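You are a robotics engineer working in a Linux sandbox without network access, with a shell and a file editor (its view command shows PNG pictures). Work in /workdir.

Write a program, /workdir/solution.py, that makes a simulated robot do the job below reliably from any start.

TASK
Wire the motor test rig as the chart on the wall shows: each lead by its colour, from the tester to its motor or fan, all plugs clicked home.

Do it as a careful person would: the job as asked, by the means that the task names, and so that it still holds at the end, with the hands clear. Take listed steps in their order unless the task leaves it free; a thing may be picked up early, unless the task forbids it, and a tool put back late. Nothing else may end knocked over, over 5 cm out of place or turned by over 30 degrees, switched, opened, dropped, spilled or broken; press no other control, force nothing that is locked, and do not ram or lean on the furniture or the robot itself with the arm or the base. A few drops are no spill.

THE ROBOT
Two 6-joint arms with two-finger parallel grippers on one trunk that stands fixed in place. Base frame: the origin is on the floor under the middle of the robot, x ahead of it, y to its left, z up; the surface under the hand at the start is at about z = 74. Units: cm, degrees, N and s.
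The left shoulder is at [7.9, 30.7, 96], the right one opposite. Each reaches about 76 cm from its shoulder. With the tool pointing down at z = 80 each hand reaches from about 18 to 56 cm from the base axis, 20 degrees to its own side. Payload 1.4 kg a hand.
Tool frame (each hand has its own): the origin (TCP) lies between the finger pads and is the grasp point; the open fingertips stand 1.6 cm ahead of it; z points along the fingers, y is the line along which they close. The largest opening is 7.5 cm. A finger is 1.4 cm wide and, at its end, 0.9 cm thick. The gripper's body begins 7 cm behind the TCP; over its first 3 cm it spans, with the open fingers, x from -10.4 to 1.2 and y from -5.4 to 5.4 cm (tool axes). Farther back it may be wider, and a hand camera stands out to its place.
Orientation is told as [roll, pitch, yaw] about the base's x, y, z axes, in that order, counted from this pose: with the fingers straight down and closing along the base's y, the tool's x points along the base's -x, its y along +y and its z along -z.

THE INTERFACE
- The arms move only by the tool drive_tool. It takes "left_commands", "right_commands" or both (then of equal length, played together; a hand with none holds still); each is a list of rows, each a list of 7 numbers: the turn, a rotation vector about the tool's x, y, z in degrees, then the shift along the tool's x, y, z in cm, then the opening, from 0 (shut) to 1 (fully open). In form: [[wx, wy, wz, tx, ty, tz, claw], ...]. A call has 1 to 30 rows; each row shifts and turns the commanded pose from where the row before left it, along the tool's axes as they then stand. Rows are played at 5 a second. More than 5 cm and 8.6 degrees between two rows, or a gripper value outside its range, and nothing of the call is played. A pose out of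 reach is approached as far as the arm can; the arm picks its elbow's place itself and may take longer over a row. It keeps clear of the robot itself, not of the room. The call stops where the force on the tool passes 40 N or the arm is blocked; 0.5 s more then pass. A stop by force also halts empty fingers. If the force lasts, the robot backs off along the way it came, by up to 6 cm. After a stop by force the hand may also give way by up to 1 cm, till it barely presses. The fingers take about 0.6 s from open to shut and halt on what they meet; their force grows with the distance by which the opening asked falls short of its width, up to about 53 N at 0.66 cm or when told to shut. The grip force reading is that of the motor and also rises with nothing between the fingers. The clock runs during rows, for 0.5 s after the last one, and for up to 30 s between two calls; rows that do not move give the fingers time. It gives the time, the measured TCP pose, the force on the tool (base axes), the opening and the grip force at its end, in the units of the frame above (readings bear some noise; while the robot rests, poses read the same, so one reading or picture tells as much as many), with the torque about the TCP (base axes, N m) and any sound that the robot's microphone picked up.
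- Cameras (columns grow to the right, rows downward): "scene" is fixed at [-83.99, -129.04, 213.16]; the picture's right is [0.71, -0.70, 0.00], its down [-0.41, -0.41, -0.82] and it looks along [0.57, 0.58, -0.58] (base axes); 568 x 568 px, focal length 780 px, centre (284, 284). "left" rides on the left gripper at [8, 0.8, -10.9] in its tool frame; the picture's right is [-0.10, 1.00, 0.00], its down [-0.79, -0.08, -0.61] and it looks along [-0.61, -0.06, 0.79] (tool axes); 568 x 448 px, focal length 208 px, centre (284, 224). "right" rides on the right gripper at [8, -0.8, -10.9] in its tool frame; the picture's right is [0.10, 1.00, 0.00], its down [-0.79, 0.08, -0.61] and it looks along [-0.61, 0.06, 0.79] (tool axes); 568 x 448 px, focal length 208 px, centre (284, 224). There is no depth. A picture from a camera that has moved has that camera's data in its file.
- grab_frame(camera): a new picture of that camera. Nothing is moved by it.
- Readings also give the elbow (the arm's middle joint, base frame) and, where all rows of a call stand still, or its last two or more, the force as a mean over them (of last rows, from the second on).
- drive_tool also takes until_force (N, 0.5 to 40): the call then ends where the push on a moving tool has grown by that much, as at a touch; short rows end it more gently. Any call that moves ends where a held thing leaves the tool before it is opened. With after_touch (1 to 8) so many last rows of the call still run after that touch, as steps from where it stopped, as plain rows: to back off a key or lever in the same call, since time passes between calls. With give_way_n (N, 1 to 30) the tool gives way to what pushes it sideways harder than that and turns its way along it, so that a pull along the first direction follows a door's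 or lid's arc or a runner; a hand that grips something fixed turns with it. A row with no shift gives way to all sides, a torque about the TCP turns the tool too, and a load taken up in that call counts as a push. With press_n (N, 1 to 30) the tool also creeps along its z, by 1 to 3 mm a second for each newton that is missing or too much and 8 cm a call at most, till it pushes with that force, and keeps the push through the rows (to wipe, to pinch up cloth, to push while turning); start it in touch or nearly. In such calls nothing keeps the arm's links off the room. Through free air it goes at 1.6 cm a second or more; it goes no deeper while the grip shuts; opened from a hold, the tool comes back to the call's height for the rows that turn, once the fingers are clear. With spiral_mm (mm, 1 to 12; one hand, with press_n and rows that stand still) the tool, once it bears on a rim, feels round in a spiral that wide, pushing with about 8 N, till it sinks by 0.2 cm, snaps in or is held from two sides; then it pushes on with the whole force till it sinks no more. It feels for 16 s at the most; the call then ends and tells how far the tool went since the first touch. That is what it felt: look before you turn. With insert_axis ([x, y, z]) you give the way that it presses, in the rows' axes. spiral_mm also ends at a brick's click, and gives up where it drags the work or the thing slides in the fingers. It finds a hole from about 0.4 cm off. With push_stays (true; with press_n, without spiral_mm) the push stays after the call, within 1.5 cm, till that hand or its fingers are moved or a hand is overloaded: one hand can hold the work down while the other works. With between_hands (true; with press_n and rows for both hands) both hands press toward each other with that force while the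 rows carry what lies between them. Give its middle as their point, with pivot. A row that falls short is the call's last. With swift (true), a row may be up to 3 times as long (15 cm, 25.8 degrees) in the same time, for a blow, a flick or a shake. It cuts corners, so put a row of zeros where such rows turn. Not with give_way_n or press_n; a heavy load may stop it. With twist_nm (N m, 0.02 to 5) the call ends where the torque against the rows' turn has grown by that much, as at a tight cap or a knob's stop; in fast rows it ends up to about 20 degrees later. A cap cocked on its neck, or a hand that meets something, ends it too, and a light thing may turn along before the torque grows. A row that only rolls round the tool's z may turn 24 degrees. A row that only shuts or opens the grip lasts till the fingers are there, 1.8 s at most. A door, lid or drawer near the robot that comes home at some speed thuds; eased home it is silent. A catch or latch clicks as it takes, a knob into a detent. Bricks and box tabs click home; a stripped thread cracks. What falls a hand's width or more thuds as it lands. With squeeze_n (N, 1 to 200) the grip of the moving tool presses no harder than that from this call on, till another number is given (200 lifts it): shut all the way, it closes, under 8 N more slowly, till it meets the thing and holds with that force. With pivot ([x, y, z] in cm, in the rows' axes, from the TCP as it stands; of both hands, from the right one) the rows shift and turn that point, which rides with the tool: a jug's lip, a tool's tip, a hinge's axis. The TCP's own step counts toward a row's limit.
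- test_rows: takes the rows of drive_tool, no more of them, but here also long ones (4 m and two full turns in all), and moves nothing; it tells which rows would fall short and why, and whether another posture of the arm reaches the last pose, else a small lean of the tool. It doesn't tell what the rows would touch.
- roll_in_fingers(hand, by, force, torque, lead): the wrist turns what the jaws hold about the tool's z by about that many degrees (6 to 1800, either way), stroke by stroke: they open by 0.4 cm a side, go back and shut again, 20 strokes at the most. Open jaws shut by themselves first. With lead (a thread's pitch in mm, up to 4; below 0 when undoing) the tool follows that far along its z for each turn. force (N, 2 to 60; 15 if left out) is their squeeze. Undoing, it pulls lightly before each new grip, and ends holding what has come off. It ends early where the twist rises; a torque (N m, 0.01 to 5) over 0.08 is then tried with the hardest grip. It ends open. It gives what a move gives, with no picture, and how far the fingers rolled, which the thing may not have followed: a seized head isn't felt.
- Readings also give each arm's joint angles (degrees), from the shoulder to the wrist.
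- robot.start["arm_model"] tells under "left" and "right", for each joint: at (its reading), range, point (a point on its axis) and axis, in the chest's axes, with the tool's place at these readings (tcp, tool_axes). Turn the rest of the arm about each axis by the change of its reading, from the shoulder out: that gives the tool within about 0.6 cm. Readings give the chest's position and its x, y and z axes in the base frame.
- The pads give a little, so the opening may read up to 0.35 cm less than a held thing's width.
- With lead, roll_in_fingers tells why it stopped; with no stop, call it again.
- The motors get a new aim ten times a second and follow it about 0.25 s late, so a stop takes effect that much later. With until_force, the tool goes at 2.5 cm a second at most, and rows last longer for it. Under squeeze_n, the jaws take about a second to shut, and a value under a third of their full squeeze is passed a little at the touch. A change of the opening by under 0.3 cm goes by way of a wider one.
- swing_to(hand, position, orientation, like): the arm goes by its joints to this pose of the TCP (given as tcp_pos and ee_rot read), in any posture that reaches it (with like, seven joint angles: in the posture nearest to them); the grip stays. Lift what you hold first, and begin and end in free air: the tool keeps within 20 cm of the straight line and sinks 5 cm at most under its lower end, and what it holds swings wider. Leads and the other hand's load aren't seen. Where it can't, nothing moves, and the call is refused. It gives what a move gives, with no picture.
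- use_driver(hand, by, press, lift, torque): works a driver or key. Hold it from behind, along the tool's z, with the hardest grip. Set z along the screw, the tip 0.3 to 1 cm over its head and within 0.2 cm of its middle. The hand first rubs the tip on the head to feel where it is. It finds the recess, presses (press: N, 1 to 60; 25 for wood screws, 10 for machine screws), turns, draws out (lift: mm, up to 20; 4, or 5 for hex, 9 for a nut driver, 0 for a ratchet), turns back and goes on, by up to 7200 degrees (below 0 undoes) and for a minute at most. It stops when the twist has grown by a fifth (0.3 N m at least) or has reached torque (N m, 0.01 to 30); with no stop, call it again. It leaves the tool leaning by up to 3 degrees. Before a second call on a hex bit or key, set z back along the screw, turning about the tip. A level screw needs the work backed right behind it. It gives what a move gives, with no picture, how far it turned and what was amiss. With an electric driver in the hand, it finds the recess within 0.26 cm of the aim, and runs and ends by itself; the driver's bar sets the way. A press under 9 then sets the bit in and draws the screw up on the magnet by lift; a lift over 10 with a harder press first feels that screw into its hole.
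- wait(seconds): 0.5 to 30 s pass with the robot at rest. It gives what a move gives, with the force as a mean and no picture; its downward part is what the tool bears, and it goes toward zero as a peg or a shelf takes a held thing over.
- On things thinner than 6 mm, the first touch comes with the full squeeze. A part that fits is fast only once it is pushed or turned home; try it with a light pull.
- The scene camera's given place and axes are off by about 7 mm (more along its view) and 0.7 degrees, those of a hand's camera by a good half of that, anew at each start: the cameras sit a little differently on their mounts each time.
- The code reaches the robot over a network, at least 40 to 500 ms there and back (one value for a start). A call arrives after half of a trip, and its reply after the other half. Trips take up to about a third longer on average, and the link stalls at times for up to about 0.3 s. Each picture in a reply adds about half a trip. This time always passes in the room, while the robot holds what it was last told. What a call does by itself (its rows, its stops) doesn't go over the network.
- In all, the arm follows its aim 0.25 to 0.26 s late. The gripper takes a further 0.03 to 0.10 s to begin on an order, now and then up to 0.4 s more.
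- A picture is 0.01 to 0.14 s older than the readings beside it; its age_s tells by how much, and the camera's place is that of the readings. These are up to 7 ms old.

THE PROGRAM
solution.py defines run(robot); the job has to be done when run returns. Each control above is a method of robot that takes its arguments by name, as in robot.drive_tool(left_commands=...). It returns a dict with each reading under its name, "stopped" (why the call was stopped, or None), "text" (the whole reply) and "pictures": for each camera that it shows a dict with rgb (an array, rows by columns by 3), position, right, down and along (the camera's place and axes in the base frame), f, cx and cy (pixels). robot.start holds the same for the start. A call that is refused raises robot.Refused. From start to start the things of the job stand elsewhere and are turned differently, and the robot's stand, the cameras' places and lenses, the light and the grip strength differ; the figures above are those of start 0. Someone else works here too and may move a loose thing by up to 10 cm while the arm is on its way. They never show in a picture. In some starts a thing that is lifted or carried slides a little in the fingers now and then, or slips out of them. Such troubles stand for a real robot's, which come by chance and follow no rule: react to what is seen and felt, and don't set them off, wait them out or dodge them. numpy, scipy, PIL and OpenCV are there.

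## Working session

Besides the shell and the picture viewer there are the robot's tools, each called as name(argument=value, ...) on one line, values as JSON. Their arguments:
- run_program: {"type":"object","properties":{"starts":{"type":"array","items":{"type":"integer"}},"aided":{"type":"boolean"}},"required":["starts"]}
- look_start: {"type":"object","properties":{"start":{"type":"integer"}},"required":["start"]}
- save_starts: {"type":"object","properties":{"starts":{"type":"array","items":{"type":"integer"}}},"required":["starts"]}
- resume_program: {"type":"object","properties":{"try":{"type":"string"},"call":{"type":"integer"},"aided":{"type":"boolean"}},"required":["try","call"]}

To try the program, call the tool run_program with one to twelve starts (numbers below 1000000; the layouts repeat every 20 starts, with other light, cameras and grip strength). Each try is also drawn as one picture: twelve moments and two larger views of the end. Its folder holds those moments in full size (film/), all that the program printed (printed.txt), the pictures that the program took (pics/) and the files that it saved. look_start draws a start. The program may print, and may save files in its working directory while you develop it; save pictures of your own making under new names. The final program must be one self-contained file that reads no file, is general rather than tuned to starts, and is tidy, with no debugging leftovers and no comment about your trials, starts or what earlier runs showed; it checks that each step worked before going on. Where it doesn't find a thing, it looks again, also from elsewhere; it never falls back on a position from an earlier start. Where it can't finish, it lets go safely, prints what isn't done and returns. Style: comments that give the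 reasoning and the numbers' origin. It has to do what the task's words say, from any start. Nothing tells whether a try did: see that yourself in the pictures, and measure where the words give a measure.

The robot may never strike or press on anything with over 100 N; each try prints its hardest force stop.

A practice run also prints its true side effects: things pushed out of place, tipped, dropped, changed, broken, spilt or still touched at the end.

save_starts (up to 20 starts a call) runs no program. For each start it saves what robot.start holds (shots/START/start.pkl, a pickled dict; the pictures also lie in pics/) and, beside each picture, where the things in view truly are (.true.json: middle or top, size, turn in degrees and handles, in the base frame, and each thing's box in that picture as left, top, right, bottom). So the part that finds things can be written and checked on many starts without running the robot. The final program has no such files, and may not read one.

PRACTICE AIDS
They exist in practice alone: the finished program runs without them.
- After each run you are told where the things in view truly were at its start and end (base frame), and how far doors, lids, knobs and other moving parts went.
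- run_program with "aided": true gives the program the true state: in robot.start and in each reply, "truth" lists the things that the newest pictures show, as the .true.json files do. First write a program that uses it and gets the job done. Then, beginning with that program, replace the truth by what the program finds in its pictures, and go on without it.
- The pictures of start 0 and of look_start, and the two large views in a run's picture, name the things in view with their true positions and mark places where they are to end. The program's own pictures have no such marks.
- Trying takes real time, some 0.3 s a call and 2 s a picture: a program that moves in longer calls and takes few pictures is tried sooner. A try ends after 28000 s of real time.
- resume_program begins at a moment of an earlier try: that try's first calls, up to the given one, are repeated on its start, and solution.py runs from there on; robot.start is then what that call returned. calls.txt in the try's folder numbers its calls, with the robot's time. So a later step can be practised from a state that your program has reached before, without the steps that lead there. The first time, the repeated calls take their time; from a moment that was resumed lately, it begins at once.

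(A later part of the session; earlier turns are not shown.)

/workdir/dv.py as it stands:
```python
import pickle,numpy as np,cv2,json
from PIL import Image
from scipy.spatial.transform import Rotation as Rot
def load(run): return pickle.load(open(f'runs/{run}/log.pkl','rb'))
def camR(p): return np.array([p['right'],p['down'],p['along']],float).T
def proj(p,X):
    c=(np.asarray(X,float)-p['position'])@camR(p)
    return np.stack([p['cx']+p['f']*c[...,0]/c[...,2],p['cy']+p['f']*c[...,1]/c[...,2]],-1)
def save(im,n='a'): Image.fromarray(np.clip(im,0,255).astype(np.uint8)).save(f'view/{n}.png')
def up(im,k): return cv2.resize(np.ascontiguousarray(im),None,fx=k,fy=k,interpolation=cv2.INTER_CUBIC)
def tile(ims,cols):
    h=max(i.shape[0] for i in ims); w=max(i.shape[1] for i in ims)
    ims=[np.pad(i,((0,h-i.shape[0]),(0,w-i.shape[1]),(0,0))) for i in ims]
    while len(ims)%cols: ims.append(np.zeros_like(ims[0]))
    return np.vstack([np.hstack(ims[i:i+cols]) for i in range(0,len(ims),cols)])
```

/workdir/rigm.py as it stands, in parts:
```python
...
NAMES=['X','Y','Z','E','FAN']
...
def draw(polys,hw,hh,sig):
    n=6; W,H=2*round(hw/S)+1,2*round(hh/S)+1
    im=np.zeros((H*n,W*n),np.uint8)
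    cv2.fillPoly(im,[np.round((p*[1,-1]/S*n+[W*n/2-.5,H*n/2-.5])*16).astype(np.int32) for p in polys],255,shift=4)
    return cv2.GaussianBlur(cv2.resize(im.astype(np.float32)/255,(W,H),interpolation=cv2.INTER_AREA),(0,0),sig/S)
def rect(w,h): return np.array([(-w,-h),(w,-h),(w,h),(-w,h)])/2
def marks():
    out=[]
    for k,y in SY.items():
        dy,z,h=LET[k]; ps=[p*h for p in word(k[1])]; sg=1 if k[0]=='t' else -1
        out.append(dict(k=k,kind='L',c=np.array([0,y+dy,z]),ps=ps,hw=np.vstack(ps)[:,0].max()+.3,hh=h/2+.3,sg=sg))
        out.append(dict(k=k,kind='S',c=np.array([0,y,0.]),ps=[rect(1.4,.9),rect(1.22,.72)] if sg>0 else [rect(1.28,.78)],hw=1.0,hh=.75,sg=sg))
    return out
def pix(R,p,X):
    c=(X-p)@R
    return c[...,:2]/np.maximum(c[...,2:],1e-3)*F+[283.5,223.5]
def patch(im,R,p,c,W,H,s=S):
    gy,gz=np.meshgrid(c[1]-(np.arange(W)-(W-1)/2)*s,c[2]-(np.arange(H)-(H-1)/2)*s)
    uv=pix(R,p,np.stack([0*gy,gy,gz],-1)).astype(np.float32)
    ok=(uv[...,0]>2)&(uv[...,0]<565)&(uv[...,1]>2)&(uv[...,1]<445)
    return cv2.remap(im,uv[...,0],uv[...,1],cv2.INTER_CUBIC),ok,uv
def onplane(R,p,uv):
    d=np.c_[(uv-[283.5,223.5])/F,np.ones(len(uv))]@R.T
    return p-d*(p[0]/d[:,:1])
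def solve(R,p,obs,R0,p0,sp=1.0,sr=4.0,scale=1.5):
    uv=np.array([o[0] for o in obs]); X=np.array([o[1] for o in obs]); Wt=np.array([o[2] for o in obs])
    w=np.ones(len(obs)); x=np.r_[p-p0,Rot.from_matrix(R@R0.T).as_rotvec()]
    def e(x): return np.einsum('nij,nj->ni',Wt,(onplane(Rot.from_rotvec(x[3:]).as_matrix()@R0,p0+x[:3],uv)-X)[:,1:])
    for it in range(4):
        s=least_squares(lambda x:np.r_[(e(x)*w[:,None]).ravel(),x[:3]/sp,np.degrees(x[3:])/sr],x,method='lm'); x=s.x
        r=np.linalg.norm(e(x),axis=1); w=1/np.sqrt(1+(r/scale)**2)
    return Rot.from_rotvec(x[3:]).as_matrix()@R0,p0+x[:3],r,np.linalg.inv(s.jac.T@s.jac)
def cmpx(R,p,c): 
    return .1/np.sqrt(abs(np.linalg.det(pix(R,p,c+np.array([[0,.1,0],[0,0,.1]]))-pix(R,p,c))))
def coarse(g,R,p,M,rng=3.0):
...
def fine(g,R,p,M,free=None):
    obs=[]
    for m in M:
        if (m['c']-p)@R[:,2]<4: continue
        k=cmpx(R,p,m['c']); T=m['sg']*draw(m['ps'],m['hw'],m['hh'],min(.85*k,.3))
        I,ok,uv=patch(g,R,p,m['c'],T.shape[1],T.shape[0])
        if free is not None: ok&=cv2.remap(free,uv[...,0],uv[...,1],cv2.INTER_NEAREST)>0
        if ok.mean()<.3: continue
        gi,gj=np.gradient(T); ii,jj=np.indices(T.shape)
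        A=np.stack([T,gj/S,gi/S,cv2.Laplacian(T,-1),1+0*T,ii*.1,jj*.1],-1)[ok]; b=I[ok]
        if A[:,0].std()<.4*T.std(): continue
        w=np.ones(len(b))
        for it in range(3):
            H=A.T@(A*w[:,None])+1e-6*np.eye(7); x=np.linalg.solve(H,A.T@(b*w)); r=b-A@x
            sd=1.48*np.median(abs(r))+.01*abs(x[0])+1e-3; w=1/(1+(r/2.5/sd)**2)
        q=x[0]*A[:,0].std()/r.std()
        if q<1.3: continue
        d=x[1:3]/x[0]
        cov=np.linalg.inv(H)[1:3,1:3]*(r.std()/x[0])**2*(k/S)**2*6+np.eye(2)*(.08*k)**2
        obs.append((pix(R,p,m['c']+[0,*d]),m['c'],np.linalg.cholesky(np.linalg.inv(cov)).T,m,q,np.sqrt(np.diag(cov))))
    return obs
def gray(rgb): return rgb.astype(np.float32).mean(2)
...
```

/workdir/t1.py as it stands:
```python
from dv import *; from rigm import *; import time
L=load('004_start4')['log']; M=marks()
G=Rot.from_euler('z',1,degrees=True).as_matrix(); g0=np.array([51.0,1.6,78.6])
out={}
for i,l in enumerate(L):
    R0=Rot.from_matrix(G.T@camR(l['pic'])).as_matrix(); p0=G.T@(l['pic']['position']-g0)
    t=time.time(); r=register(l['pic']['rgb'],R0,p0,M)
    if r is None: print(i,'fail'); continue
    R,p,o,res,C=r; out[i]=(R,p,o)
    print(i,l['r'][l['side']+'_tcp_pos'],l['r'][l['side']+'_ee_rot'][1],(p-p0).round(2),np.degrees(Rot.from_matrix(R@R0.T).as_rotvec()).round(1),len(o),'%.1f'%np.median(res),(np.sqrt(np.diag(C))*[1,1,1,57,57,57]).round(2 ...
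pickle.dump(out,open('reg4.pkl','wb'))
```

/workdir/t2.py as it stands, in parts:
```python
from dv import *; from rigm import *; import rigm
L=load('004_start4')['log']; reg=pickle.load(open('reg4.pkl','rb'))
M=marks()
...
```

View /workdir/view/a.png

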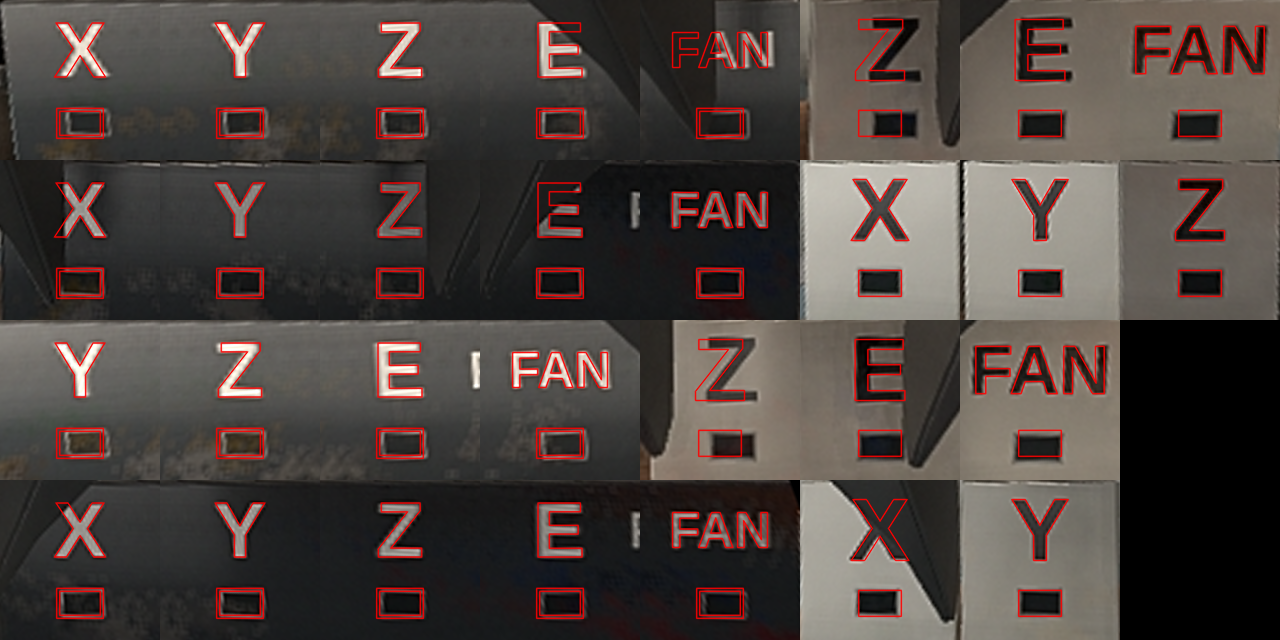

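```bash
cd /workdir; cat > ba1.py <<'E'
from dv import *; from rigm import *; import rigm
from scipy.sparse import lil_matrix
L=load('004_start4')['log']; reg=pickle.load(open('reg4.pkl','rb'))
M=marks()
for m in M:
    if m['kind']=='S' and m['sg']>0: m['ps']=[rect(1.38,.88),rect(1.26,.76)]
def track(g,R,p,m,c):
    k=cmpx(R,p,c)
    if k>.2: return
    sc=np.ones(2)
    for it in range(6):
        T=m['sg']*draw([q*sc for q in m['ps']],m['hw'],m['hh'],.65*k)
        I,ok,uv=patch(g,R,p,c,T.shape[1],T.shape[0])
        if ok.mean()<.99: return
        gi,gj=np.gradient(T); ii,jj=np.indices(T.shape); ii=ii-ii.mean(); jj=jj-jj.mean()
        A=np.stack([T,gj/S,gi/S,-gj*jj,-gi*ii,cv2.Laplacian(T,-1),1+0*T,ii,jj],-1)[ok]; b=I[ok]
        x=np.linalg.lstsq(A,b,rcond=None)[0]
        if x[0]<=0: return
        c=c+[0,*np.clip(x[1:3]/x[0],-.1,.1)]; sc=sc*(1+np.clip(x[3:5]/x[0],-.05,.05))
    q=np.std(A[:,:6]@x[:6])/(b-A@x).std()
    if q<(1.5 if m['kind']=='S' and m['sg']>0 else 3.0): return
    return pix(R,p,c),sc,k
O=[]
for i,(R,p,o) in reg.items():
    if i in (1,2,3,12,13,24,25,26,16): continue
    g=gray(L[i]['pic']['rgb']); 
    for ob in coarse(g,R,p,M,1.2):
        d=onplane(R,p,ob[0][None])[0]-ob[1]
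        for j,m in enumerate(M):
            if abs(SY[m['k']]-ob[1][1])<.01:
                t=track(g,R,p,m,m['c']+d)
                if t: O.append((i,j,*t))
ids=[i for i in reg if sum(o[0]==i for o in O)>=6]; O=[o for o in O if o[0] in ids]
print(len(ids),len(O))
ci=np.array([ids.index(o[0]) for o in O]); fj=np.array([o[1] for o in O]); uv=np.array([o[2] for o in O])
Rs=np.array([reg[i][0] for i in ids]); ps=np.array([reg[i][1] for i in ids]); pr=np.array([L[i]['pic']['position'] for i in ids]); lf=np.array([L[i]['side']=='left' for i in ids])
X0=np.array([m['c'] for m in M]); n=len(ids)
def res(x,free):
    C=x[:6*n].reshape(n,6); X=X0+x[6*n:6*n+60].reshape(20,3); e=x[6*n+60:]
    R=Rot.from_rotvec(C[:,3:]).as_matrix()@Rs; p=ps+C[:,:3]
    c=np.einsum('ni,nij->nj',X[fj]-p[ci],R[ci]); u=c[:,:2]/c[:,2:]
    u=u*(1+e[1]*(u**2).sum(1,keepdims=True))*F*(1+e[0])+[283.5,223.5]
    r=(u-uv)/.12; r=r/(1+(r/3)**2)**.25
    G=Rot.from_rotvec(e[2:5]).as_matrix()
    return np.r_[r.ravel(),((p@G.T+[51,1.6,78.6]+e[5:8]-pr)/.5).ravel(),(X-X0)[:,0]/free[0],(X-X0)[5]/1e-3,X[[11,19],0]/1e-3,(X[11,2]-X[19,2])/1e-3,(X[::2,0]-X[1::2,0])/.01,e[:2]/free[1]]
for free in ((3,1),(1e-3,1e-5)):
    s=least_squares(res,np.zeros(6*n+68),args=(free,),x_scale='jac',max_nfev=30)
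    X=X0+s.x[6*n:6*n+60].reshape(20,3)
    print('rms',s.fun[:2*len(O)].std()*.12,s.x[-8:].round(4))
    for j in range(0,20,2):
        f=lambda j:np.median([o[3] for o in O if o[1]==j] or [np.zeros(2)],0).round(3)
        print(M[j]['k'],X[j].round(2),X[j+1].round(2),f(j),f(j+1),(fj==j).sum(),(fj==j+1).sum())
E
time python3 ba1.py
```

```text
30 311
rms 0.1288089259519582 [-0.0146 -0.001   0.0082  0.0052  0.0042 -0.0058 -0.3794 -0.1672]
('t', 'X') [0.   7.46 2.28] [-0.    7.44 -0.  ] [0.988 0.989] [0.961 0.942] 18 16
('t', 'Y') [-0.    3.75  2.28] [-0.01  3.72  0.02] [0.978 0.976] [0.957 0.945] 24 14
('t', 'Z') [0.01 0.03 2.28] [0. 0. 0.] [0.98  0.987] [0.973 0.927] 22 15
('t', 'E') [ 0.01 -3.72  2.28] [ 0.   -3.71  0.03] [0.995 0.993] [0.974 0.949] 21 17
('t', 'FAN') [ 0.02 -7.42  2.29] [ 0.02 -7.45  0.01] [1.005 1.014] [0.979 0.957] 11 14
('m', 'X') [-0.   22.34  2.27] [-0.   22.32  0.03] [0.959 0.973] [0.912 0.878] 12 12
('m', 'Y') [ 0.   14.85  2.27] [1.000e-02 1.483e+01 3.000e-02] [0.96  0.982] [0.921 0.881] 16 17
('m', 'Z') [  0.03 -14.81   2.29] [  0.03 -14.83   0.02] [1.017 1.017] [0.99  0.915] 18 14
('m', 'E') [ 1.000e-02 -2.145e+01  2.300e+00] [ 2.000e-02 -2.143e+01  2.000e-02] [1.062 1.022] [1.017 0.932] 15 11
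('m', 'FAN') [ -0.   -28.03   2.29] [ -0.   -28.05   0.03] [1.016 0.982] [1.049 0.949] 13 11
rms 0.13056591924305525 [-0.     -0.      0.0092  0.0016  0.002   0.206  -0.4061 -0.2258]
('t', 'X') [0.   7.43 2.27] [-0.    7.42 -0.  ] [0.988 0.989] [0.961 0.942] 18 16
('t', 'Y') [-0.    3.74  2.27] [-0.    3.71  0.02] [0.978 0.976] [0.957 0.945] 24 14
('t', 'Z') [0.   0.03 2.28] [-0.  0.  0.] [0.98  0.987] [0.973 0.927] 22 15
('t', 'E') [ 0.   -3.71  2.28] [-0.   -3.7   0.03] [0.995 0.993] [0.974 0.949] 21 17
('t', 'FAN') [-0.   -7.4   2.28] [-0.   -7.42  0.02] [1.005 1.014] [0.979 0.957] 11 14
('m', 'X') [-0.   22.26  2.27] [ 0.   22.24  0.03] [0.959 0.973] [0.912 0.878] 12 12
('m', 'Y') [-0.   14.8   2.27] [ 0.   14.78  0.03] [0.96  0.982] [0.921 0.881] 16 17
('m', 'Z') [  0.   -14.74   2.29] [  0.   -14.76   0.03] [1.017 1.017] [0.99  0.915] 18 14
('m', 'E') [ -0.   -21.32   2.29] [  0.   -21.31   0.03] [1.062 1.022] [1.017 0.932] 15 11
('m', 'FAN') [ -0.   -27.85   2.28] [  0.   -27.87   0.03] [1.016 0.982] [1.049 0.949] 13 11
real	0m15.874s
user	0m28.457s
sys	0m0.178s
```

```bash
cd /workdir; python3 - <<'E'
from dv import *
L=load('004_start4')['log']
ims=[]
for i,l in enumerate(L):
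    for t in l['truth']['things'] if isinstance(l['truth'],dict) else l['truth']:
        if 'plug' in t['name'] and 'box' in t:
            b=t['box']; d=np.linalg.norm(np.array(t['centre'])-l['pic']['position'])
            if d<12.5 and b[0]>10 and b[1]>10 and b[2]<558: 
                c=(b[0]+b[2])//2,(b[1]+b[3])//2
                im=cv2.getRectSubPix(l['pic']['rgb'],(90,90),(float(c[0]),float(c[1])))[::-1,::-1]; ims.append(up(im,3.5))
print(len(ims))
save(tile(ims[::max(1,len(ims)//15)][:15],5))
E
```

```text
0Traceback (most recent call last):
  File "<stdin>", line 12, in <module>
  File "/workdir/dv.py", line 12, in tile
    h=max(i.shape[0] for i in ims); w=max(i.shape[1] for i in ims)
ValueError: max() iterable argument is empty
```

View /workdir/view/a.png

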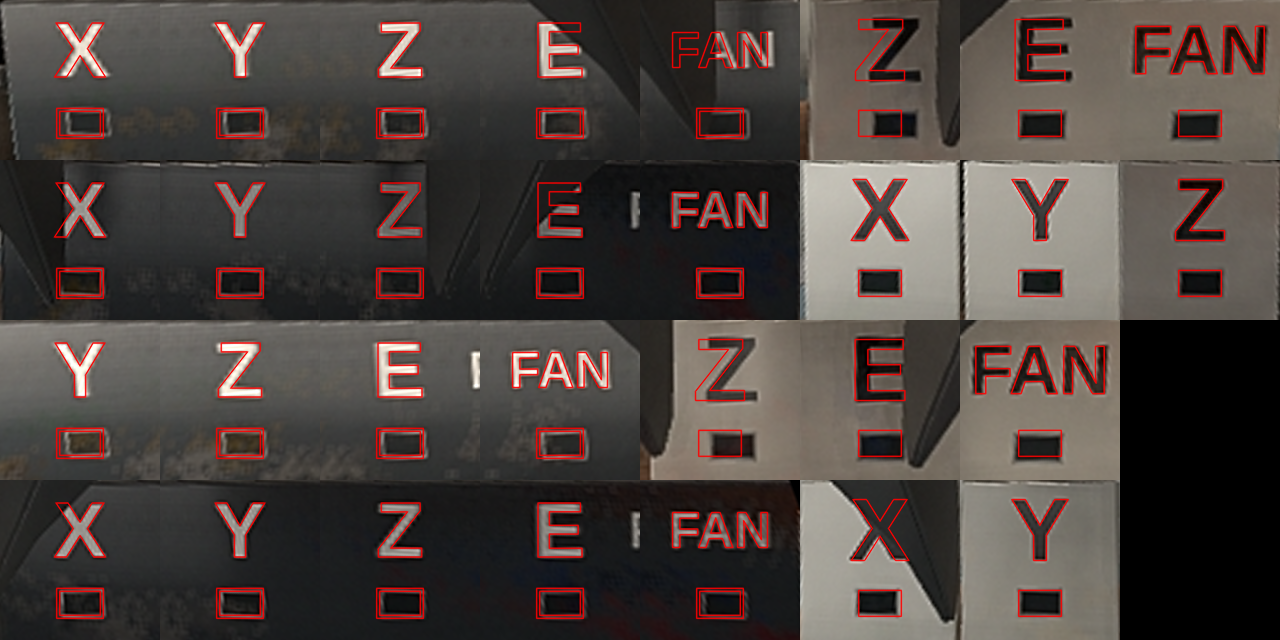

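```bash
cd /workdir; python3 - <<'E'
from dv import *
L=load('004_start4')['log']
print(str(L[8]['truth'])[:500])
ims=[]
for i,l in enumerate(L):
    for t in l['truth']:
        if 'plug' in t['name']:
            d=np.linalg.norm(np.array(t['centre'])-l['pic']['position']); c=proj(l['pic'],t['centre'])
            if d<14 and 30<c[0]<540 and 30<c[1]<400: 
                im=cv2.getRectSubPix(l['pic']['rgb'],(90,90),(float(c[0]),float(c[1])))[::-1,::-1]; ims.append(up(im,3.5))
print(len(ims))
save(tile(ims[::max(1,len(ims)//10)][:10],5))
E
```

```text
[{'name': 'red lead', 'centre': [36.3, -16.4, 74.3], 'corners': [[28.9, -17.6, 74.2], [30.0, -20.7, 74.2], [45.5, -15.8, 74.6], [43.7, -10.9, 74.6]], 'top_z': 74.6}, {'name': 'red plug', 'centre': [45.4, -10.4, 74.6], 'size': [1.6, 1.2, 3.9], 'yaw': -71.0, 'tilt': 90, 'foot_top_z': [74.0, 75.2]}, {'name': 'red plug', 'centre': [47.2, -15.2, 74.6], 'size': [1.6, 1.2, 3.9], 'yaw': -70.0, 'tilt': 90, 'foot_top_z': [74.0, 75.2]}, {'name': 'green lead', 'centre': [35.2, 25.8, 74.4], 'corners': [[28.3
5
```

View /workdir/view/a.png

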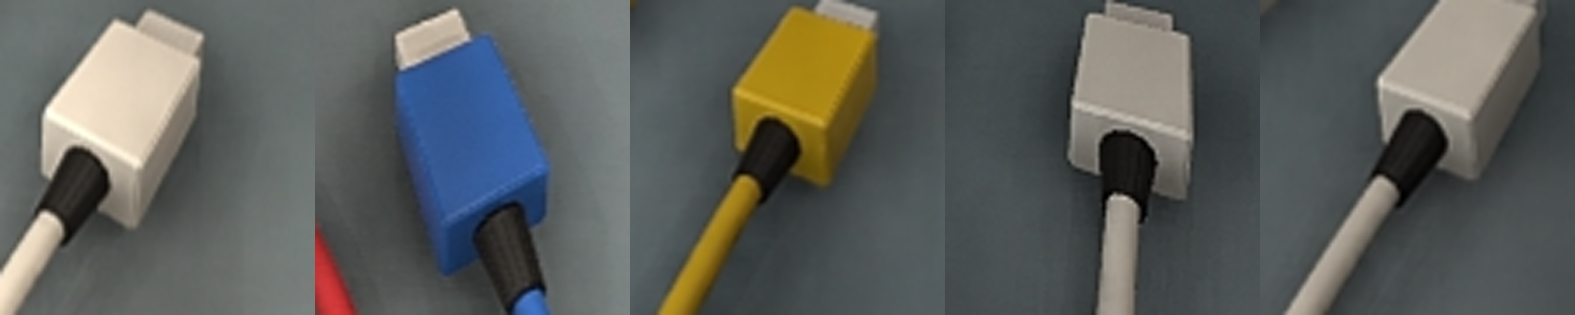

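```bash
cd /workdir; python3 - <<'E'
import re
s=open('rigm.py').read()
a=s.index("SY={"); b=s.index("S=0.06")
s=s[:a]+'''K_=3.6/3.708
SY={('t',n):y*K_ for n,y in zip(NAMES,(7.416,3.708,0,-3.708,-7.416))}|{('m',n):y*K_ for n,y in zip(NAMES,(22.24,14.78,-14.76,-21.31,-27.87))}
LET={k:[0.01*K_,2.258*K_,K_*{('t',0):1.60,('t',1):1.06,('m',0):1.79 if k[1] in 'XY' else 1.865,('m',1):1.41}[k[0],k[1]=='FAN']] for k in SY}
'''+s[b:]
s=s.replace("[rect(1.4,.9),rect(1.22,.72)] if sg>0 else [rect(1.28,.78)]","[rect(1.31,.82),rect(1.19,.70)] if sg>0 else [rect(1.2,.70)]").replace("min(.85*k,.3)","min(.65*k,.3)")
open('rigm.py','w').write(s)
E
cat > edg.py <<'E'
import numpy as np, cv2
from scipy.spatial import ConvexHull
from rigm import *
class Solid:
    def __init__(s,pts,creases=True):
        pts=np.array(pts,float); h=ConvexHull(pts); s.pts=pts; s.planes=h.equations; s.creases=creases
        E=[]
        for i,(tri,nb) in enumerate(zip(h.simplices,h.neighbors)):
            for k,j in enumerate(nb):
                if j>i and h.equations[i,:3]@h.equations[j,:3]<.9999: E.append((*np.delete(tri,k),i,j))
        s.E=np.array(E)
    def hides(s,X,eye):
        a=X@s.planes[:,:3].T+s.planes[:,3]; b=s.planes[:,:3]@eye+s.planes[:,3]
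        t=a/np.where(abs(a-b)<1e-9,1e-9,a-b)
        return np.where(a>b,t,0).max(1).clip(0)<np.where(a<b,t,1).min(1).clip(None,1)-1e-4
def box(x0,x1,w,h): return Solid([(x,y,z) for x in (x0,x1) for y in (-w/2,w/2) for z in (-h/2,h/2)])
def cone(x0,r0,x1,r1): return Solid([(x,r*np.cos(a),r*np.sin(a)) for x,r in ((x0,r0),(x1,r1)) for a in np.arange(12)*np.pi/6],False)
def plugmodel(L=2.2,W=1.56,H=1.17,nl=.8,nw=1.1,nh=.6,rl=.9,r0=.38,r1=.26):
    return [box(-L/2,L/2,W,H),box(L/2,L/2+nl,nw,nh),cone(-L/2,r0,-L/2-rl,r1)],[cone(-L/2-rl,.3,-L/2-rl-3,.5)]
def pieces(solids,blockers,eye,step):
    out=[]
    for n,s in enumerate(solids):
        front=s.planes[:,:3]@eye+s.planes[:,3]>0; A=[];I=[]
        for ei,(a,b,i,j) in enumerate(s.E):
            if front[i]!=front[j] or (front[i] and s.creases):
                d=s.pts[b]-s.pts[a]; v=s.pts[a]+d/2-eye
                l=np.linalg.norm(np.cross(d,v))/(v@v)*F
                if l<1.5: continue
                k=max(1,int(round(l/step))); t=np.linspace(.08,.92,k+1)
                A+=[(s.pts[a]+d*t[m],s.pts[a]+d*t[m+1]) for m in range(k)]; I+=[(n,ei,front[i]!=front[j],t[m],t[m+1]) for m in range(k)]
        A=np.array(A); hid=np.zeros(len(A),bool)
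        for o in solids+blockers:
            if o is not s: hid|=o.hides(A[:,0],eye)|o.hides(A[:,1],eye)
        out+=[(a,i) for a,i,h in zip(A,I,hid) if not h]
    return np.array([o[0] for o in out]),[o[1] for o in out]
def find_edges(im,ab,reach):
    d=ab[:,1]-ab[:,0]; n=d[:,::-1]*[1,-1]/np.linalg.norm(d,axis=1,keepdims=True)
    o=np.arange(-reach-1,reach+1.01,.5); t=np.linspace(0,1,5)
    uv=(ab[:,None,None,0]+t[None,:,None,None]*d[:,None,None]+o[None,None,:,None]*n[:,None,None]).astype(np.float32).reshape(-1,len(o),2)
    pr=cv2.remap(im,uv[...,0],uv[...,1],cv2.INTER_CUBIC,borderMode=cv2.BORDER_REPLICATE).reshape(len(ab),5,len(o),-1).mean(1)
    g=np.linalg.norm(pr[:,2:]-pr[:,:-2],axis=2); o=o[1:-1]
    pk=(g[:,1:-1]>=g[:,:-2])&(g[:,1:-1]>=g[:,2:])
    sc=pk*np.sqrt(g[:,1:-1])*np.exp(-.5*(o[1:-1]/reach)**2); k=sc.argmax(1)+1; i=np.arange(len(ab))
    a,b,c=g[i,k-1],g[i,k],g[i,k+1]
    off=o[k]+.25*(a-c)/np.minimum(a-2*b+c,-1e-6)
    return ab.mean(1)+n*np.clip(off,-reach,reach)[:,None],n,b*(sc.max(1)>0)
def prep(rgb): return np.sqrt(rgb.astype(np.float32)*255)
def fit_plug(im,R,p,PR,Pp,model,sig,reaches=(3,2,1.5,1.5)):
    x=np.zeros(6)
    def pose(x): return PR@Rot.from_rotvec(x[3:]).as_matrix(),Pp+PR@x[:3]
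    for reach in reaches:
        Q,q=pose(x); A,I=pieces(*model,(p-q)@Q,4)
        uv,n,st=find_edges(im,pix(R,p,A@Q.T+q),reach); X=A.mean(1); w0=st/(st+8); w=w0
        def e(x): Q,q=pose(x); return ((pix(R,p,X@Q.T+q)-uv)*n).sum(1)
        for it in range(4):
            r=e(x); J=np.array([(e(x+d)-r)/1e-4 for d in np.eye(6)*1e-4]).T
            w=w0/(1+(r/(.35*reach))**2)/.4**2
            x=x-np.linalg.solve(J.T@(J*w[:,None])+np.diag(1/sig**2),J.T@(w*r)+x/sig**2)
    return *pose(x),dict(uv=uv,n=n,I=I,w=w*.16,r=e(x),A=A)
E
sed -i 's/g0=np.array(\[51.0,1.6,78.6\])/g0=np.array([51.0,1.2,78.5])/' t1.py; python3 t1.py | awk 'NR%3==1'
cat > t3.py <<'E'
from dv import *; from edg import *
L=load('004_start4')['log']; reg=pickle.load(open('reg4.pkl','rb'))
G=Rot.from_euler('z',0,degrees=True).as_matrix(); g0=np.array([51.0,1.3,78.5])
model=plugmodel(); ims=[]; D=[]
for i,(R,p,o) in reg.items():
    im=prep(L[i]['pic']['rgb'])
    for t in L[i]['truth']:
        if 'plug' not in t['name']: continue
        Pp=G.T@(t['centre']-g0); PR=G.T@Rot.from_euler('z',t['yaw']+90,degrees=True).as_matrix(); c=pix(R,p,Pp)
        if np.linalg.norm(Pp-p)>22 or not(30<c[0]<540 and 30<c[1]<190): continue
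        Q,q,f=fit_plug(im,R,p,PR,Pp,model,np.array([1,1,1,1e-3,1e-3,.02]),(8,6,4,3,2,1.5,1.5))
        D.append((i,t,Q,q,f))
        c=pix(R,p,q); I=up(cv2.getRectSubPix(L[i]['pic']['rgb'],(60,60),(float(c[0]),float(c[1]))),3)
        for a in pix(R,p,f['A']@Q.T+q): cv2.line(I,*[tuple(np.round(((b-c)*3+89.5)*16).astype(int)) for b in a],(255,0,255),1,cv2.LINE_AA,4)
        I=I[::-1,::-1].copy(); cv2.putText(I,'%.2f'%f['w'].mean(),(2,12),0,.45,(255,255,0)); ims.append(I)
print(len(ims)); save(tile(ims[::max(1,len(ims)//24)][:24],8)); pickle.dump(D,open('plugs4.pkl','wb'))
E
python3 t3.py
```

```text
0 [35.86, -14.91, 94.94] -19.8 [ 0.57  0.34 -0.02] [-0.3  1.4 -1.6] 13 0.5 [0.16 0.34] 0.5
3 [35.9, -15.0, 94.94] -19.8 [ 0.57  0.29 -0.09] [-0.4  1.2 -1.7] 14 0.5 [0.16 0.33] 0.5
6 [46.91, -21.96, 81.05] -39.7 [0.53 0.38 0.04] [ 1.1  0.7 -1. ] 6 1.0 [0.2  0.68] 0.4
9 [47.02, -3.94, 80.95] -39.8 [ 0.51 -0.27  0.21] [ 0.1  1.6 -0.9] 12 1.1 [0.06 0.21] 0.5
12 [47.06, 6.46, 81.08] -39.8 [ 0.48 -0.7  -0.07] [-0.4  1.1 -1.1] 12 1.6 [0.06 0.22] 0.4
15 [48.07, -19.56, 86.94] -44.9 [0.47 0.29 0.12] [ 1.   1.6 -1. ] 11 1.1 [0.08 0.27] 0.4
18 [43.11, -23.55, 82.08] -35.3 [0.86 0.18 0.26] [ 1.   0.8 -1.2] 7 0.7 [0.13 0.37] 0.3
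21 [35.05, -8.63, 81.94] -20.0 [ 0.83 -0.11  0.15] [-0.6  1.  -1.7] 8 0.9 [0.17 0.36] 0.5
24 [35.99, 14.97, 94.98] -19.9 [ 0.05 -0.8  -0.66] [-0.6  1.3  4.3] 14 0.6 [0.17 0.35] 0.5
27 [36.0, 15.0, 94.98] -19.9 [ 0.11 -0.81 -0.58] [-0.6  1.5  4.2] 14 0.7 [0.17 0.35] 0.4
30 [47.08, 16.06, 81.1] -40.0 [ 0.05 -0.66  0.07] [-1.8  2.6  3.2] 8 1.0 [0.29 0.99] 0.4
33 [47.09, -1.99, 80.96] -39.9 [ 0.41  0.21 -0.34] [-0.6  1.7  3.3] 11 1.4 [0.06 0.21] 0.4
36 [46.75, -15.41, 80.97] -39.9 [ 0.86  0.81 -1.  ] [-0.   0.3  3.6] 8 0.9 [0.21 0.69] 0.4
39 [47.71, 22.67, 86.89] -44.9 [-0.21 -1.03 -0.48] [-2.6  1.7  3.2] 9 0.6 [0.12 0.39] 0.4
42 [34.76, 14.75, 81.87] -29.9 [ 0.43 -0.63 -0.2 ] [-0.8  1.7  4. ] 9 0.7 [0.18 0.36] 0.5
45 [38.79, 14.76, 90.05] -0.1 [ 0.15 -0.89 -0.21] [0.4 1.1 4.9] 10 0.5 [0.11 0.26] 0.4
88
```

View /workdir/view/a.png

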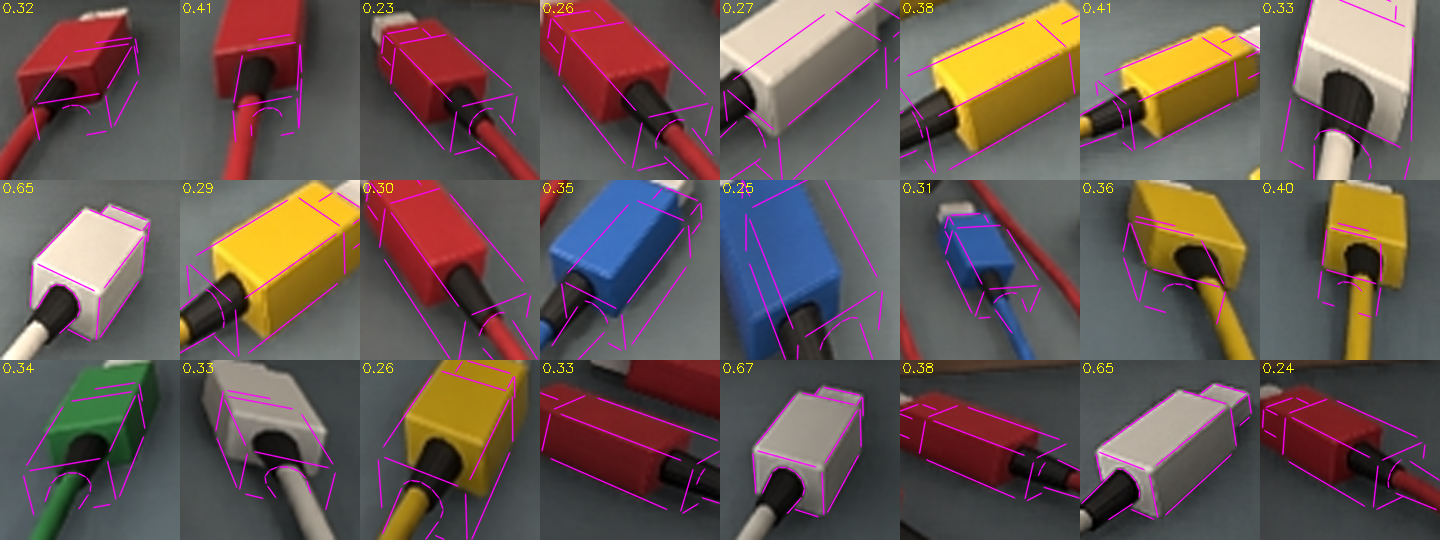

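```bash
cd /workdir; cat > det.py <<'E'
from edg import *
from scipy import ndimage as ndi
TABLE=-4.4
MODEL=plugmodel()
def ramp(v,a,b): return np.clip((v-a)/(b-a),0,1)
def Rz(a): return Rot.from_euler('z',a,degrees=True).as_matrix()
def classes(rgb):
    f=rgb.astype(np.float32); r,g,b=cv2.split(f+4)
    C=dict(red=ramp(1-np.maximum(g,b)/r,.4,.6),green=ramp(1-np.maximum(r,b)/g,.1,.3),blue=ramp(1-np.maximum(r,g)/b,.24,.4),
           yellow=ramp(1-b/np.minimum(r,g),.42,.65)*ramp(g/r,.55,.65))
    lo,hi=f.min(2)+4,f.max(2)+4
    def around(a): return cv2.resize(cv2.medianBlur(cv2.resize(a,None,fx=.25,fy=.25,interpolation=cv2.INTER_AREA).clip(0,255).astype(np.uint8),25),a.shape[::-1]).astype(np.float32)+1
    C['white']=ramp(lo/around(lo),1.15,1.5)*ramp(lo/hi,.6,.7)
    C['dark']=ramp(hi/around(hi),.75,.5)
    return C
def rays(R):
    u,v=np.meshgrid(np.arange(568)-283.5,np.arange(448)-223.5)
    return np.stack([u/F,v/F,1+0*u],-1)@R.T
def sketch(R,p,Q,q,half,white):
    c=pix(R,p,q); k=3; T=np.zeros(((2*half+1)*k,)*2+(3,),np.uint8); Wt=np.zeros(T.shape[:2],np.uint8)
    body,nose,boot=MODEL[0]
    parts=[(nose,(0,255,0) if not white else (255,255,0)),(body,(255,255*white,0)),(boot,(0,0,255))]
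    if (p-q)@Q[:,0]>0: parts=parts[::-1]
    ring=.3*F/((q-p)@R[:,2])*k
    for s,col in parts:
        h=cv2.convexHull(np.round(((pix(R,p,s.pts@Q.T+q)-c+half+.5)*k-.5)*4).astype(np.int32))
        cv2.fillConvexPoly(T,h,col,shift=2); cv2.fillConvexPoly(Wt,h,255,shift=2); cv2.polylines(Wt,[h],True,255,max(1,int(2*ring)),shift=2)
    small=lambda a:cv2.resize(a,(2*half+1,)*2,interpolation=cv2.INTER_AREA).astype(np.float32)/255
    return small(T),small(Wt)
def misfit(Fm,R,p,Q,q,white,slack):
    c=pix(R,p,q); half=int(np.abs(pix(R,p,np.vstack([s.pts for s in MODEL[0]])@Q.T+q)-c).max()+.35*F/((q-p)@R[:,2]))+1
    T,Wt=sketch(R,p,Q,q,half,white)
    I=cv2.getRectSubPix(Fm,(2*(half+slack)+1,)*2,(float(c[0]),float(c[1])))
    w=Wt[...,None]*np.float32([1,.6,.6])
    E=(cv2.matchTemplate(I*I,w,cv2.TM_CCORR)-2*cv2.matchTemplate(I,w*T,cv2.TM_CCORR)+(w*T*T).sum())/(w*T*T).sum()
    v,_,(j,i),_=np.array(cv2.minMaxLoc(E),object)[[0,1,2,3]]
    return v,c+[j-slack,i-slack]
def onlevel(R,p,uv,z):
    d=R@[(uv[0]-283.5)/F,(uv[1]-223.5)/F,1]
    return p+d*(z-p[2])/d[2]
ROLL=Rot.from_euler('x',90,degrees=True).as_matrix()
def find_plugs(rgb,R,p,colours,free=None):
    C=classes(rgb); im=prep(rgb); d=rays(R); depth=(TABLE+.6-p[2])/np.minimum(d[...,2],-1e-3); X=p+d*depth[...,None]
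    on=(X[...,0]<0.5)&(X[...,0]>-45)&(abs(X[...,1])<55)&(depth<55)
    if free is not None: on&=free>0
    out=[]
    for col in colours:
        thick=cv2.distanceTransform(((C[col]>.5)&on).astype(np.uint8),cv2.DIST_L2,5)*depth/F
        lab,n=ndi.label(thick>.42); Fm=np.dstack([C[col],C['white'],C['dark']])
        for i in range(1,n+1):
            m=lab==i
            if thick[m].max()>1.8: continue
            w=thick[m]**4; q=(X[m]*w[:,None]).sum(0)/w.sum(); slack=int(.8*F/depth[m].mean())+1
            H=[]
            for a in range(0,360,15):
                for side in (0,1):
                    Q=Rz(a)@(ROLL if side else np.eye(3))
                    v,c=misfit(Fm,R,p,Q,q,col=='white',slack); H.append((v,a,side,Q,c))
            best=None
            for side in (0,1):
                v,a,_,Q,c=min((h for h in H if h[2]==side),key=lambda h:h[0])
                if v>.8: continue
                q1=onlevel(R,p,c,TABLE+.6+.2*side)
                Q,q1,f=fit_plug(im,R,p,Q,q1,MODEL,np.array([1,1,1,.03,.03,.2] if not side else [1,1,1,.03,.2,.03]),(2.5,2,1.5))
                v,_=misfit(Fm,R,p,Q,q1,col=='white',0); e=f['w'].mean()
                if best is None or v-e<best['v']-best['e']: best=dict(col=col,Q=Q,q=q1,v=v,e=e,side=side,f=f)
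            if best: out.append(best)
    return out
E
cat > t3.py <<'E'
from dv import *; from det import *; import time
L=load('004_start4')['log']; reg=pickle.load(open('reg4.pkl','rb'))
ims=[]; D=[]
for i,(R,p,o) in reg.items():
    if i in (1,2,3,12,13,24,25,26): continue
    t=time.time()
    for b in find_plugs(L[i]['pic']['rgb'],R,p,['red','green','blue','yellow','white']):
        Q,q,f=b['Q'],b['q'],b['f']; D.append((i,b))
        c=pix(R,p,q); I=up(cv2.getRectSubPix(L[i]['pic']['rgb'],(60,60),(float(c[0]),float(c[1]))),2)
        for a in pix(R,p,f['A']@Q.T+q): cv2.line(I,*[tuple(np.round(((b-c)*2+59.5)*16).astype(int)) for b in a],(255,0,255),1,cv2.LINE_AA,4)
        I=I[::-1,::-1].copy(); cv2.putText(I,'%.2f %.2f %d'%(b['v'],b['e'],b['side']),(2,12),0,.45,(255,255,0)); ims.append(I)
print(len(ims),time.time()-t); ims=[ims[k] for k in np.argsort([d[1]['v']-d[1]['e'] for d in D])]; save(tile(ims[::max(1,len(ims)//60)][-72:],12)); pickle.dump(D,open('plugs4.pkl','wb'))
E
python3 t3.py
```

```text
Traceback (most recent call last):
  File "/workdir/t3.py", line 7, in <module>
    for b in find_plugs(L[i]['pic']['rgb'],R,p,['red','green','blue','yellow','white']):
             ~~~~~~~~~~^^^^^^^^^^^^^^^^^^^^^^^^^^^^^^^^^^^^^^^^^^^^^^^^^^^^^^^^^^^^^^^^
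  File "/workdir/det.py", line 64, in find_plugs
    Q,q1,f=fit_plug(im,R,p,Q,q1,MODEL,np.array([1,1,1,.03,.03,.2] if not side else [1,1,1,.03,.2,.03]),(2.5,2,1.5))
           ~~~~~~~~^^^^^^^^^^^^^^^^^^^^^^^^^^^^^^^^^^^^^^^^^^^^^^^^^^^^^^^^^^^^^^^^^^^^^^^^^^^^^^^^^^^^^^^^^^^^^^^^
  File "/workdir/edg.py", line 52, in fit_plug
    Q,q=pose(x); A,I=pieces(*model,(p-q)@Q,4)
                     ~~~~~~^^^^^^^^^^^^^^^^^^
  File "/workdir/edg.py", line 33, in pieces
    if o is not s: hid|=o.hides(A[:,0],eye)|o.hides(A[:,1],eye)
                                ~^^^^^
IndexError: too many indices for array: array is 1-dimensional, but 2 were indexed
```

View /workdir/view/a.png

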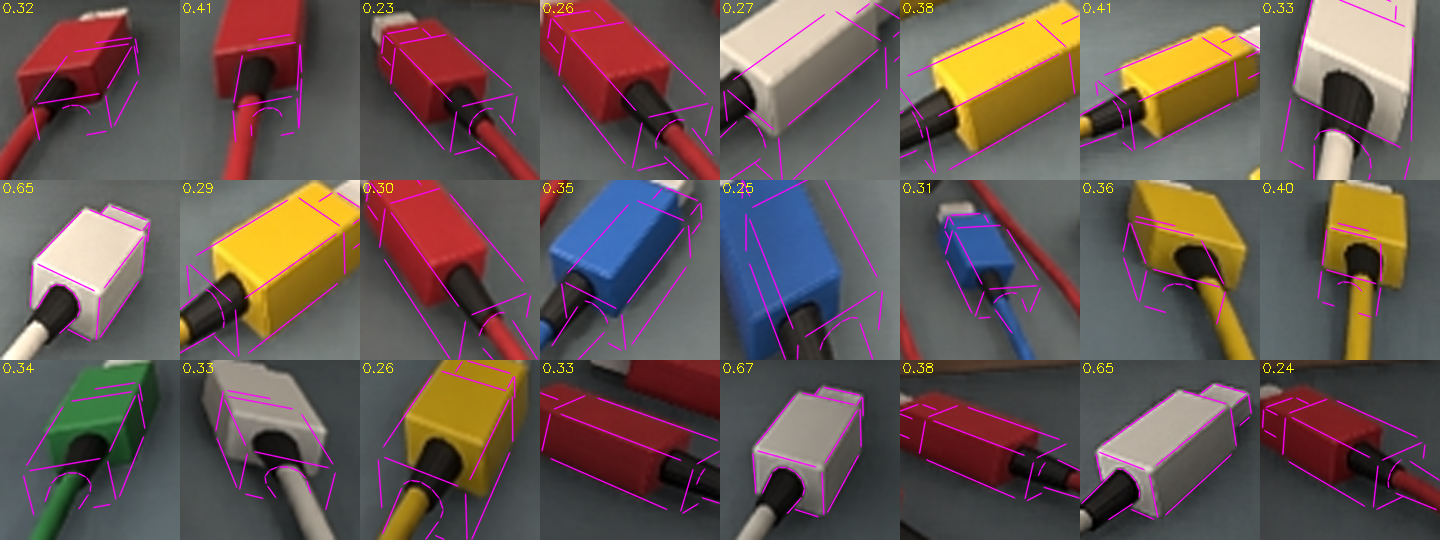

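```bash
cd /workdir; sed -i 's/A=np.array(A); hid=/A=np.array(A).reshape(-1,2,3); hid=/' edg.py; python3 t3.py
```

```text
318 3.487682580947876
```

View /workdir/view/a.png

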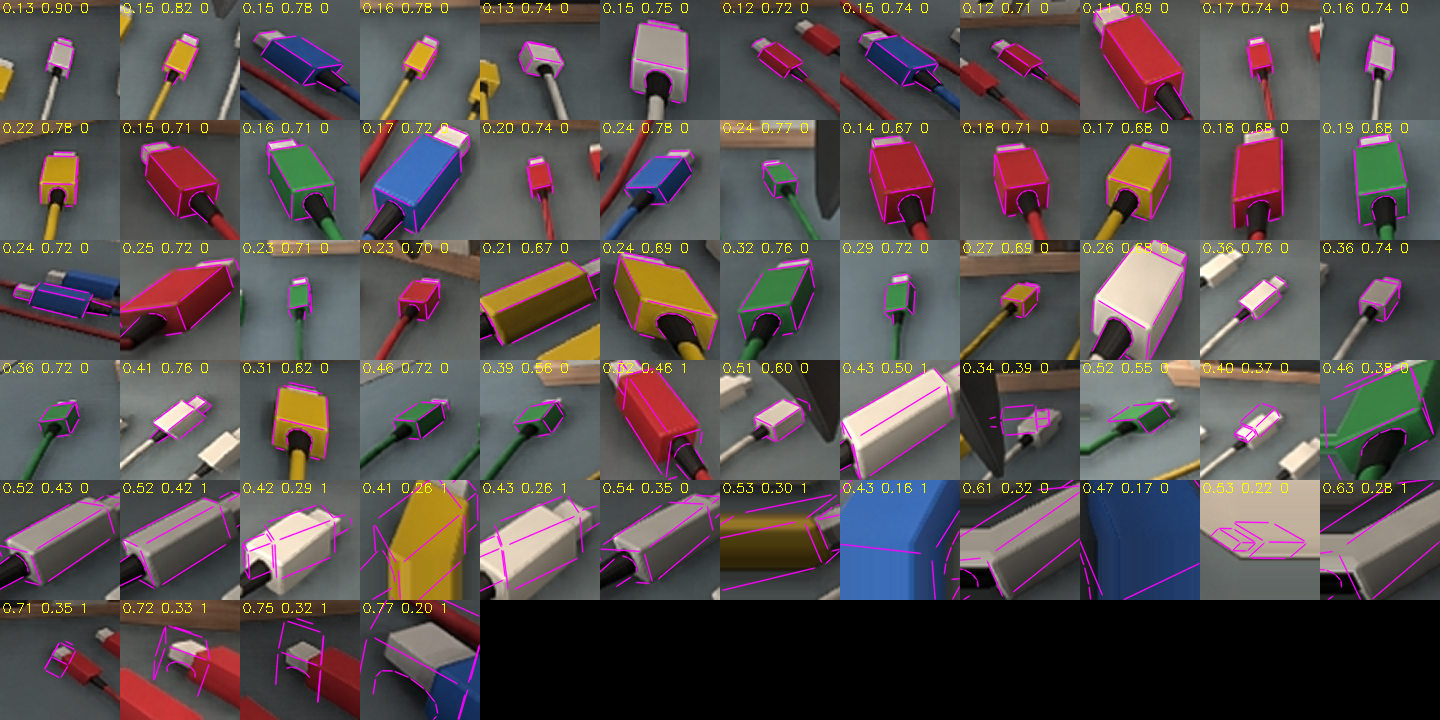

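```bash
cd /workdir; cat > ba2.py <<'E'
from dv import *; from det import *
L=load('004_start4')['log']; reg=pickle.load(open('reg4.pkl','rb')); D=pickle.load(open('plugs4.pkl','rb'))
T={}
for l in L:
    for t in l['truth']:
        if 'plug' in t['name']: T[tuple(t['centre'])]=t
T=list(T.values()); TC=np.array([t['centre'] for t in T]); TY=np.array([t['yaw']+90 for t in T])
g0=np.array([50.7,1.3,78.4])
D=[(i,b) for i,b in D if b['v']-b['e']<-.35 and not b['side']]
ids=[i for i in reg if any(d[0]==i for d in D)]
rows=[]
for i,b in D:
    j=np.linalg.norm(TC-g0-b['q'],axis=1).argmin(); f=b['f']
    for uv,n,I,w in zip(f['uv'],f['n'],f['I'],f['w']):
        if w>.3: rows.append((ids.index(i),j,uv,n,I))
ci=np.array([r[0] for r in rows]); pj=np.array([r[1] for r in rows]); uv=np.array([r[2] for r in rows]); nn=np.array([r[3] for r in rows])
off=np.cumsum([0]+[len(s.pts) for s in MODEL[0]])
ea=np.array([off[r[4][0]]+MODEL[0][r[4][0]].E[r[4][1],:2] for r in rows]); tt=np.array([(r[4][3]+r[4][4])/2 for r in rows])[:,None]; sil=np.array([r[4][2] for r in rows])
ro=[(k,o) for k,i in enumerate(ids) for o in reg[i][2]]; rc=np.array([k for k,o in ro]); ruv=np.array([o[0] for k,o in ro]); rX=np.array([o[1] for k,o in ro])
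Rs=np.array([reg[i][0] for i in ids]); ps=np.array([reg[i][1] for i in ids]); n=len(ids)
d0=np.array([2.2,1.56,1.17,.8,1.1,.6,.9,.38,.26])
def P(R,p,X): c=np.einsum('ni,nij->nj',X-p,R); return c[:,:2]/c[:,2:]*F+[283.5,223.5]
def res(x):
    C=x[:6*n].reshape(n,6); e=x[6*n:]; R=Rot.from_rotvec(C[:,3:]).as_matrix()@Rs; p=ps+C[:,:3]
    g=g0+e[:3]; G=Rz(e[3]); k=1+e[4]; d=d0+e[5:14]; dp=e[16:].reshape(-1,3)
    V=np.vstack([s.pts for s in plugmodel(*d)[0]]); X=V[ea[:,0]]*(1-tt)+V[ea[:,1]]*tt+[e[14],0,0]
    X=np.einsum('nij,nj->ni',Rz(TY+dp[:,2])[pj],X)+(TC+dp*[1,1,0])[pj]
    r1=((P(R[ci],p[ci],(X-g)@G)-uv)*nn).sum(1)/.5; r2=(P(R[rc],p[rc],rX*k)-ruv).ravel()/.15
    r=np.r_[r1,r2]
    return np.r_[r/(1+(r/2)**2)**.25,(dp/[.03,.03,.3]).ravel(),e[15]]
s=least_squares(res,np.zeros(6*n+16+3*len(T)),x_scale='jac',max_nfev=25); e=s.x[6*n:]
print(s.fun[:len(rows)].std()*.5,s.fun[len(rows):len(rows)+2*len(ro)].std()*.15)
print('rig',g0+e[:3],e[3],'scale',1+e[4],'dims',(d0+e[5:14]).round(3),'body centre',e[14]); print(e[16:].reshape(-1,3).round(2).T)
C=s.x[:6*n].reshape(n,6); R=Rot.from_rotvec(C[:,3:]).as_matrix()@Rs; p=ps+C[:,:3]
pickle.dump({i:(Rz(e[3])@R[k],Rz(e[3])@p[k]+g0+e[:3]) for k,i in enumerate(ids)},open('true4.pkl','wb'))
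print('pitch change',np.degrees(C[:,4]).round(1))
E
time python3 ba2.py
```

```text
0.30704123046377835 0.14489421799507657
rig [50.89213212  1.23864982 78.02080885] 0.13476927842672637 scale 1.0299311443331527 dims [2.18  1.559 1.097 0.809 1.07  0.574 0.335 0.379 0.343] body centre -0.07451441040448685
[[-0.    0.01  0.01 -0.01 -0.01 -0.05 -0.01 -0.01  0.02  0.04]
 [ 0.09 -0.03 -0.02 -0.01 -0.03 -0.02 -0.   -0.    0.02 -0.  ]
 [ 0.44 -0.    0.75  0.65  0.2   0.14  0.06 -0.13 -0.41 -0.41]]
pitch change [ 0.5  0.6  0.8  1.9  1.7  1.   0.5  0.5  0.7  0.3  0.9  1.   1.2  1.2
  1.1  0.8  0.9  0.9  0.7  0.4  0.1 -1.4 -0.5  0.8  0.4  0.2  0.7  1.7
  1.7  0.4  0.4  0.3 -0.5 -0.5  0.2 -0.4  0.1  0.5]
real	1m10.146s
user	1m16.881s
sys	0m0.903s
```

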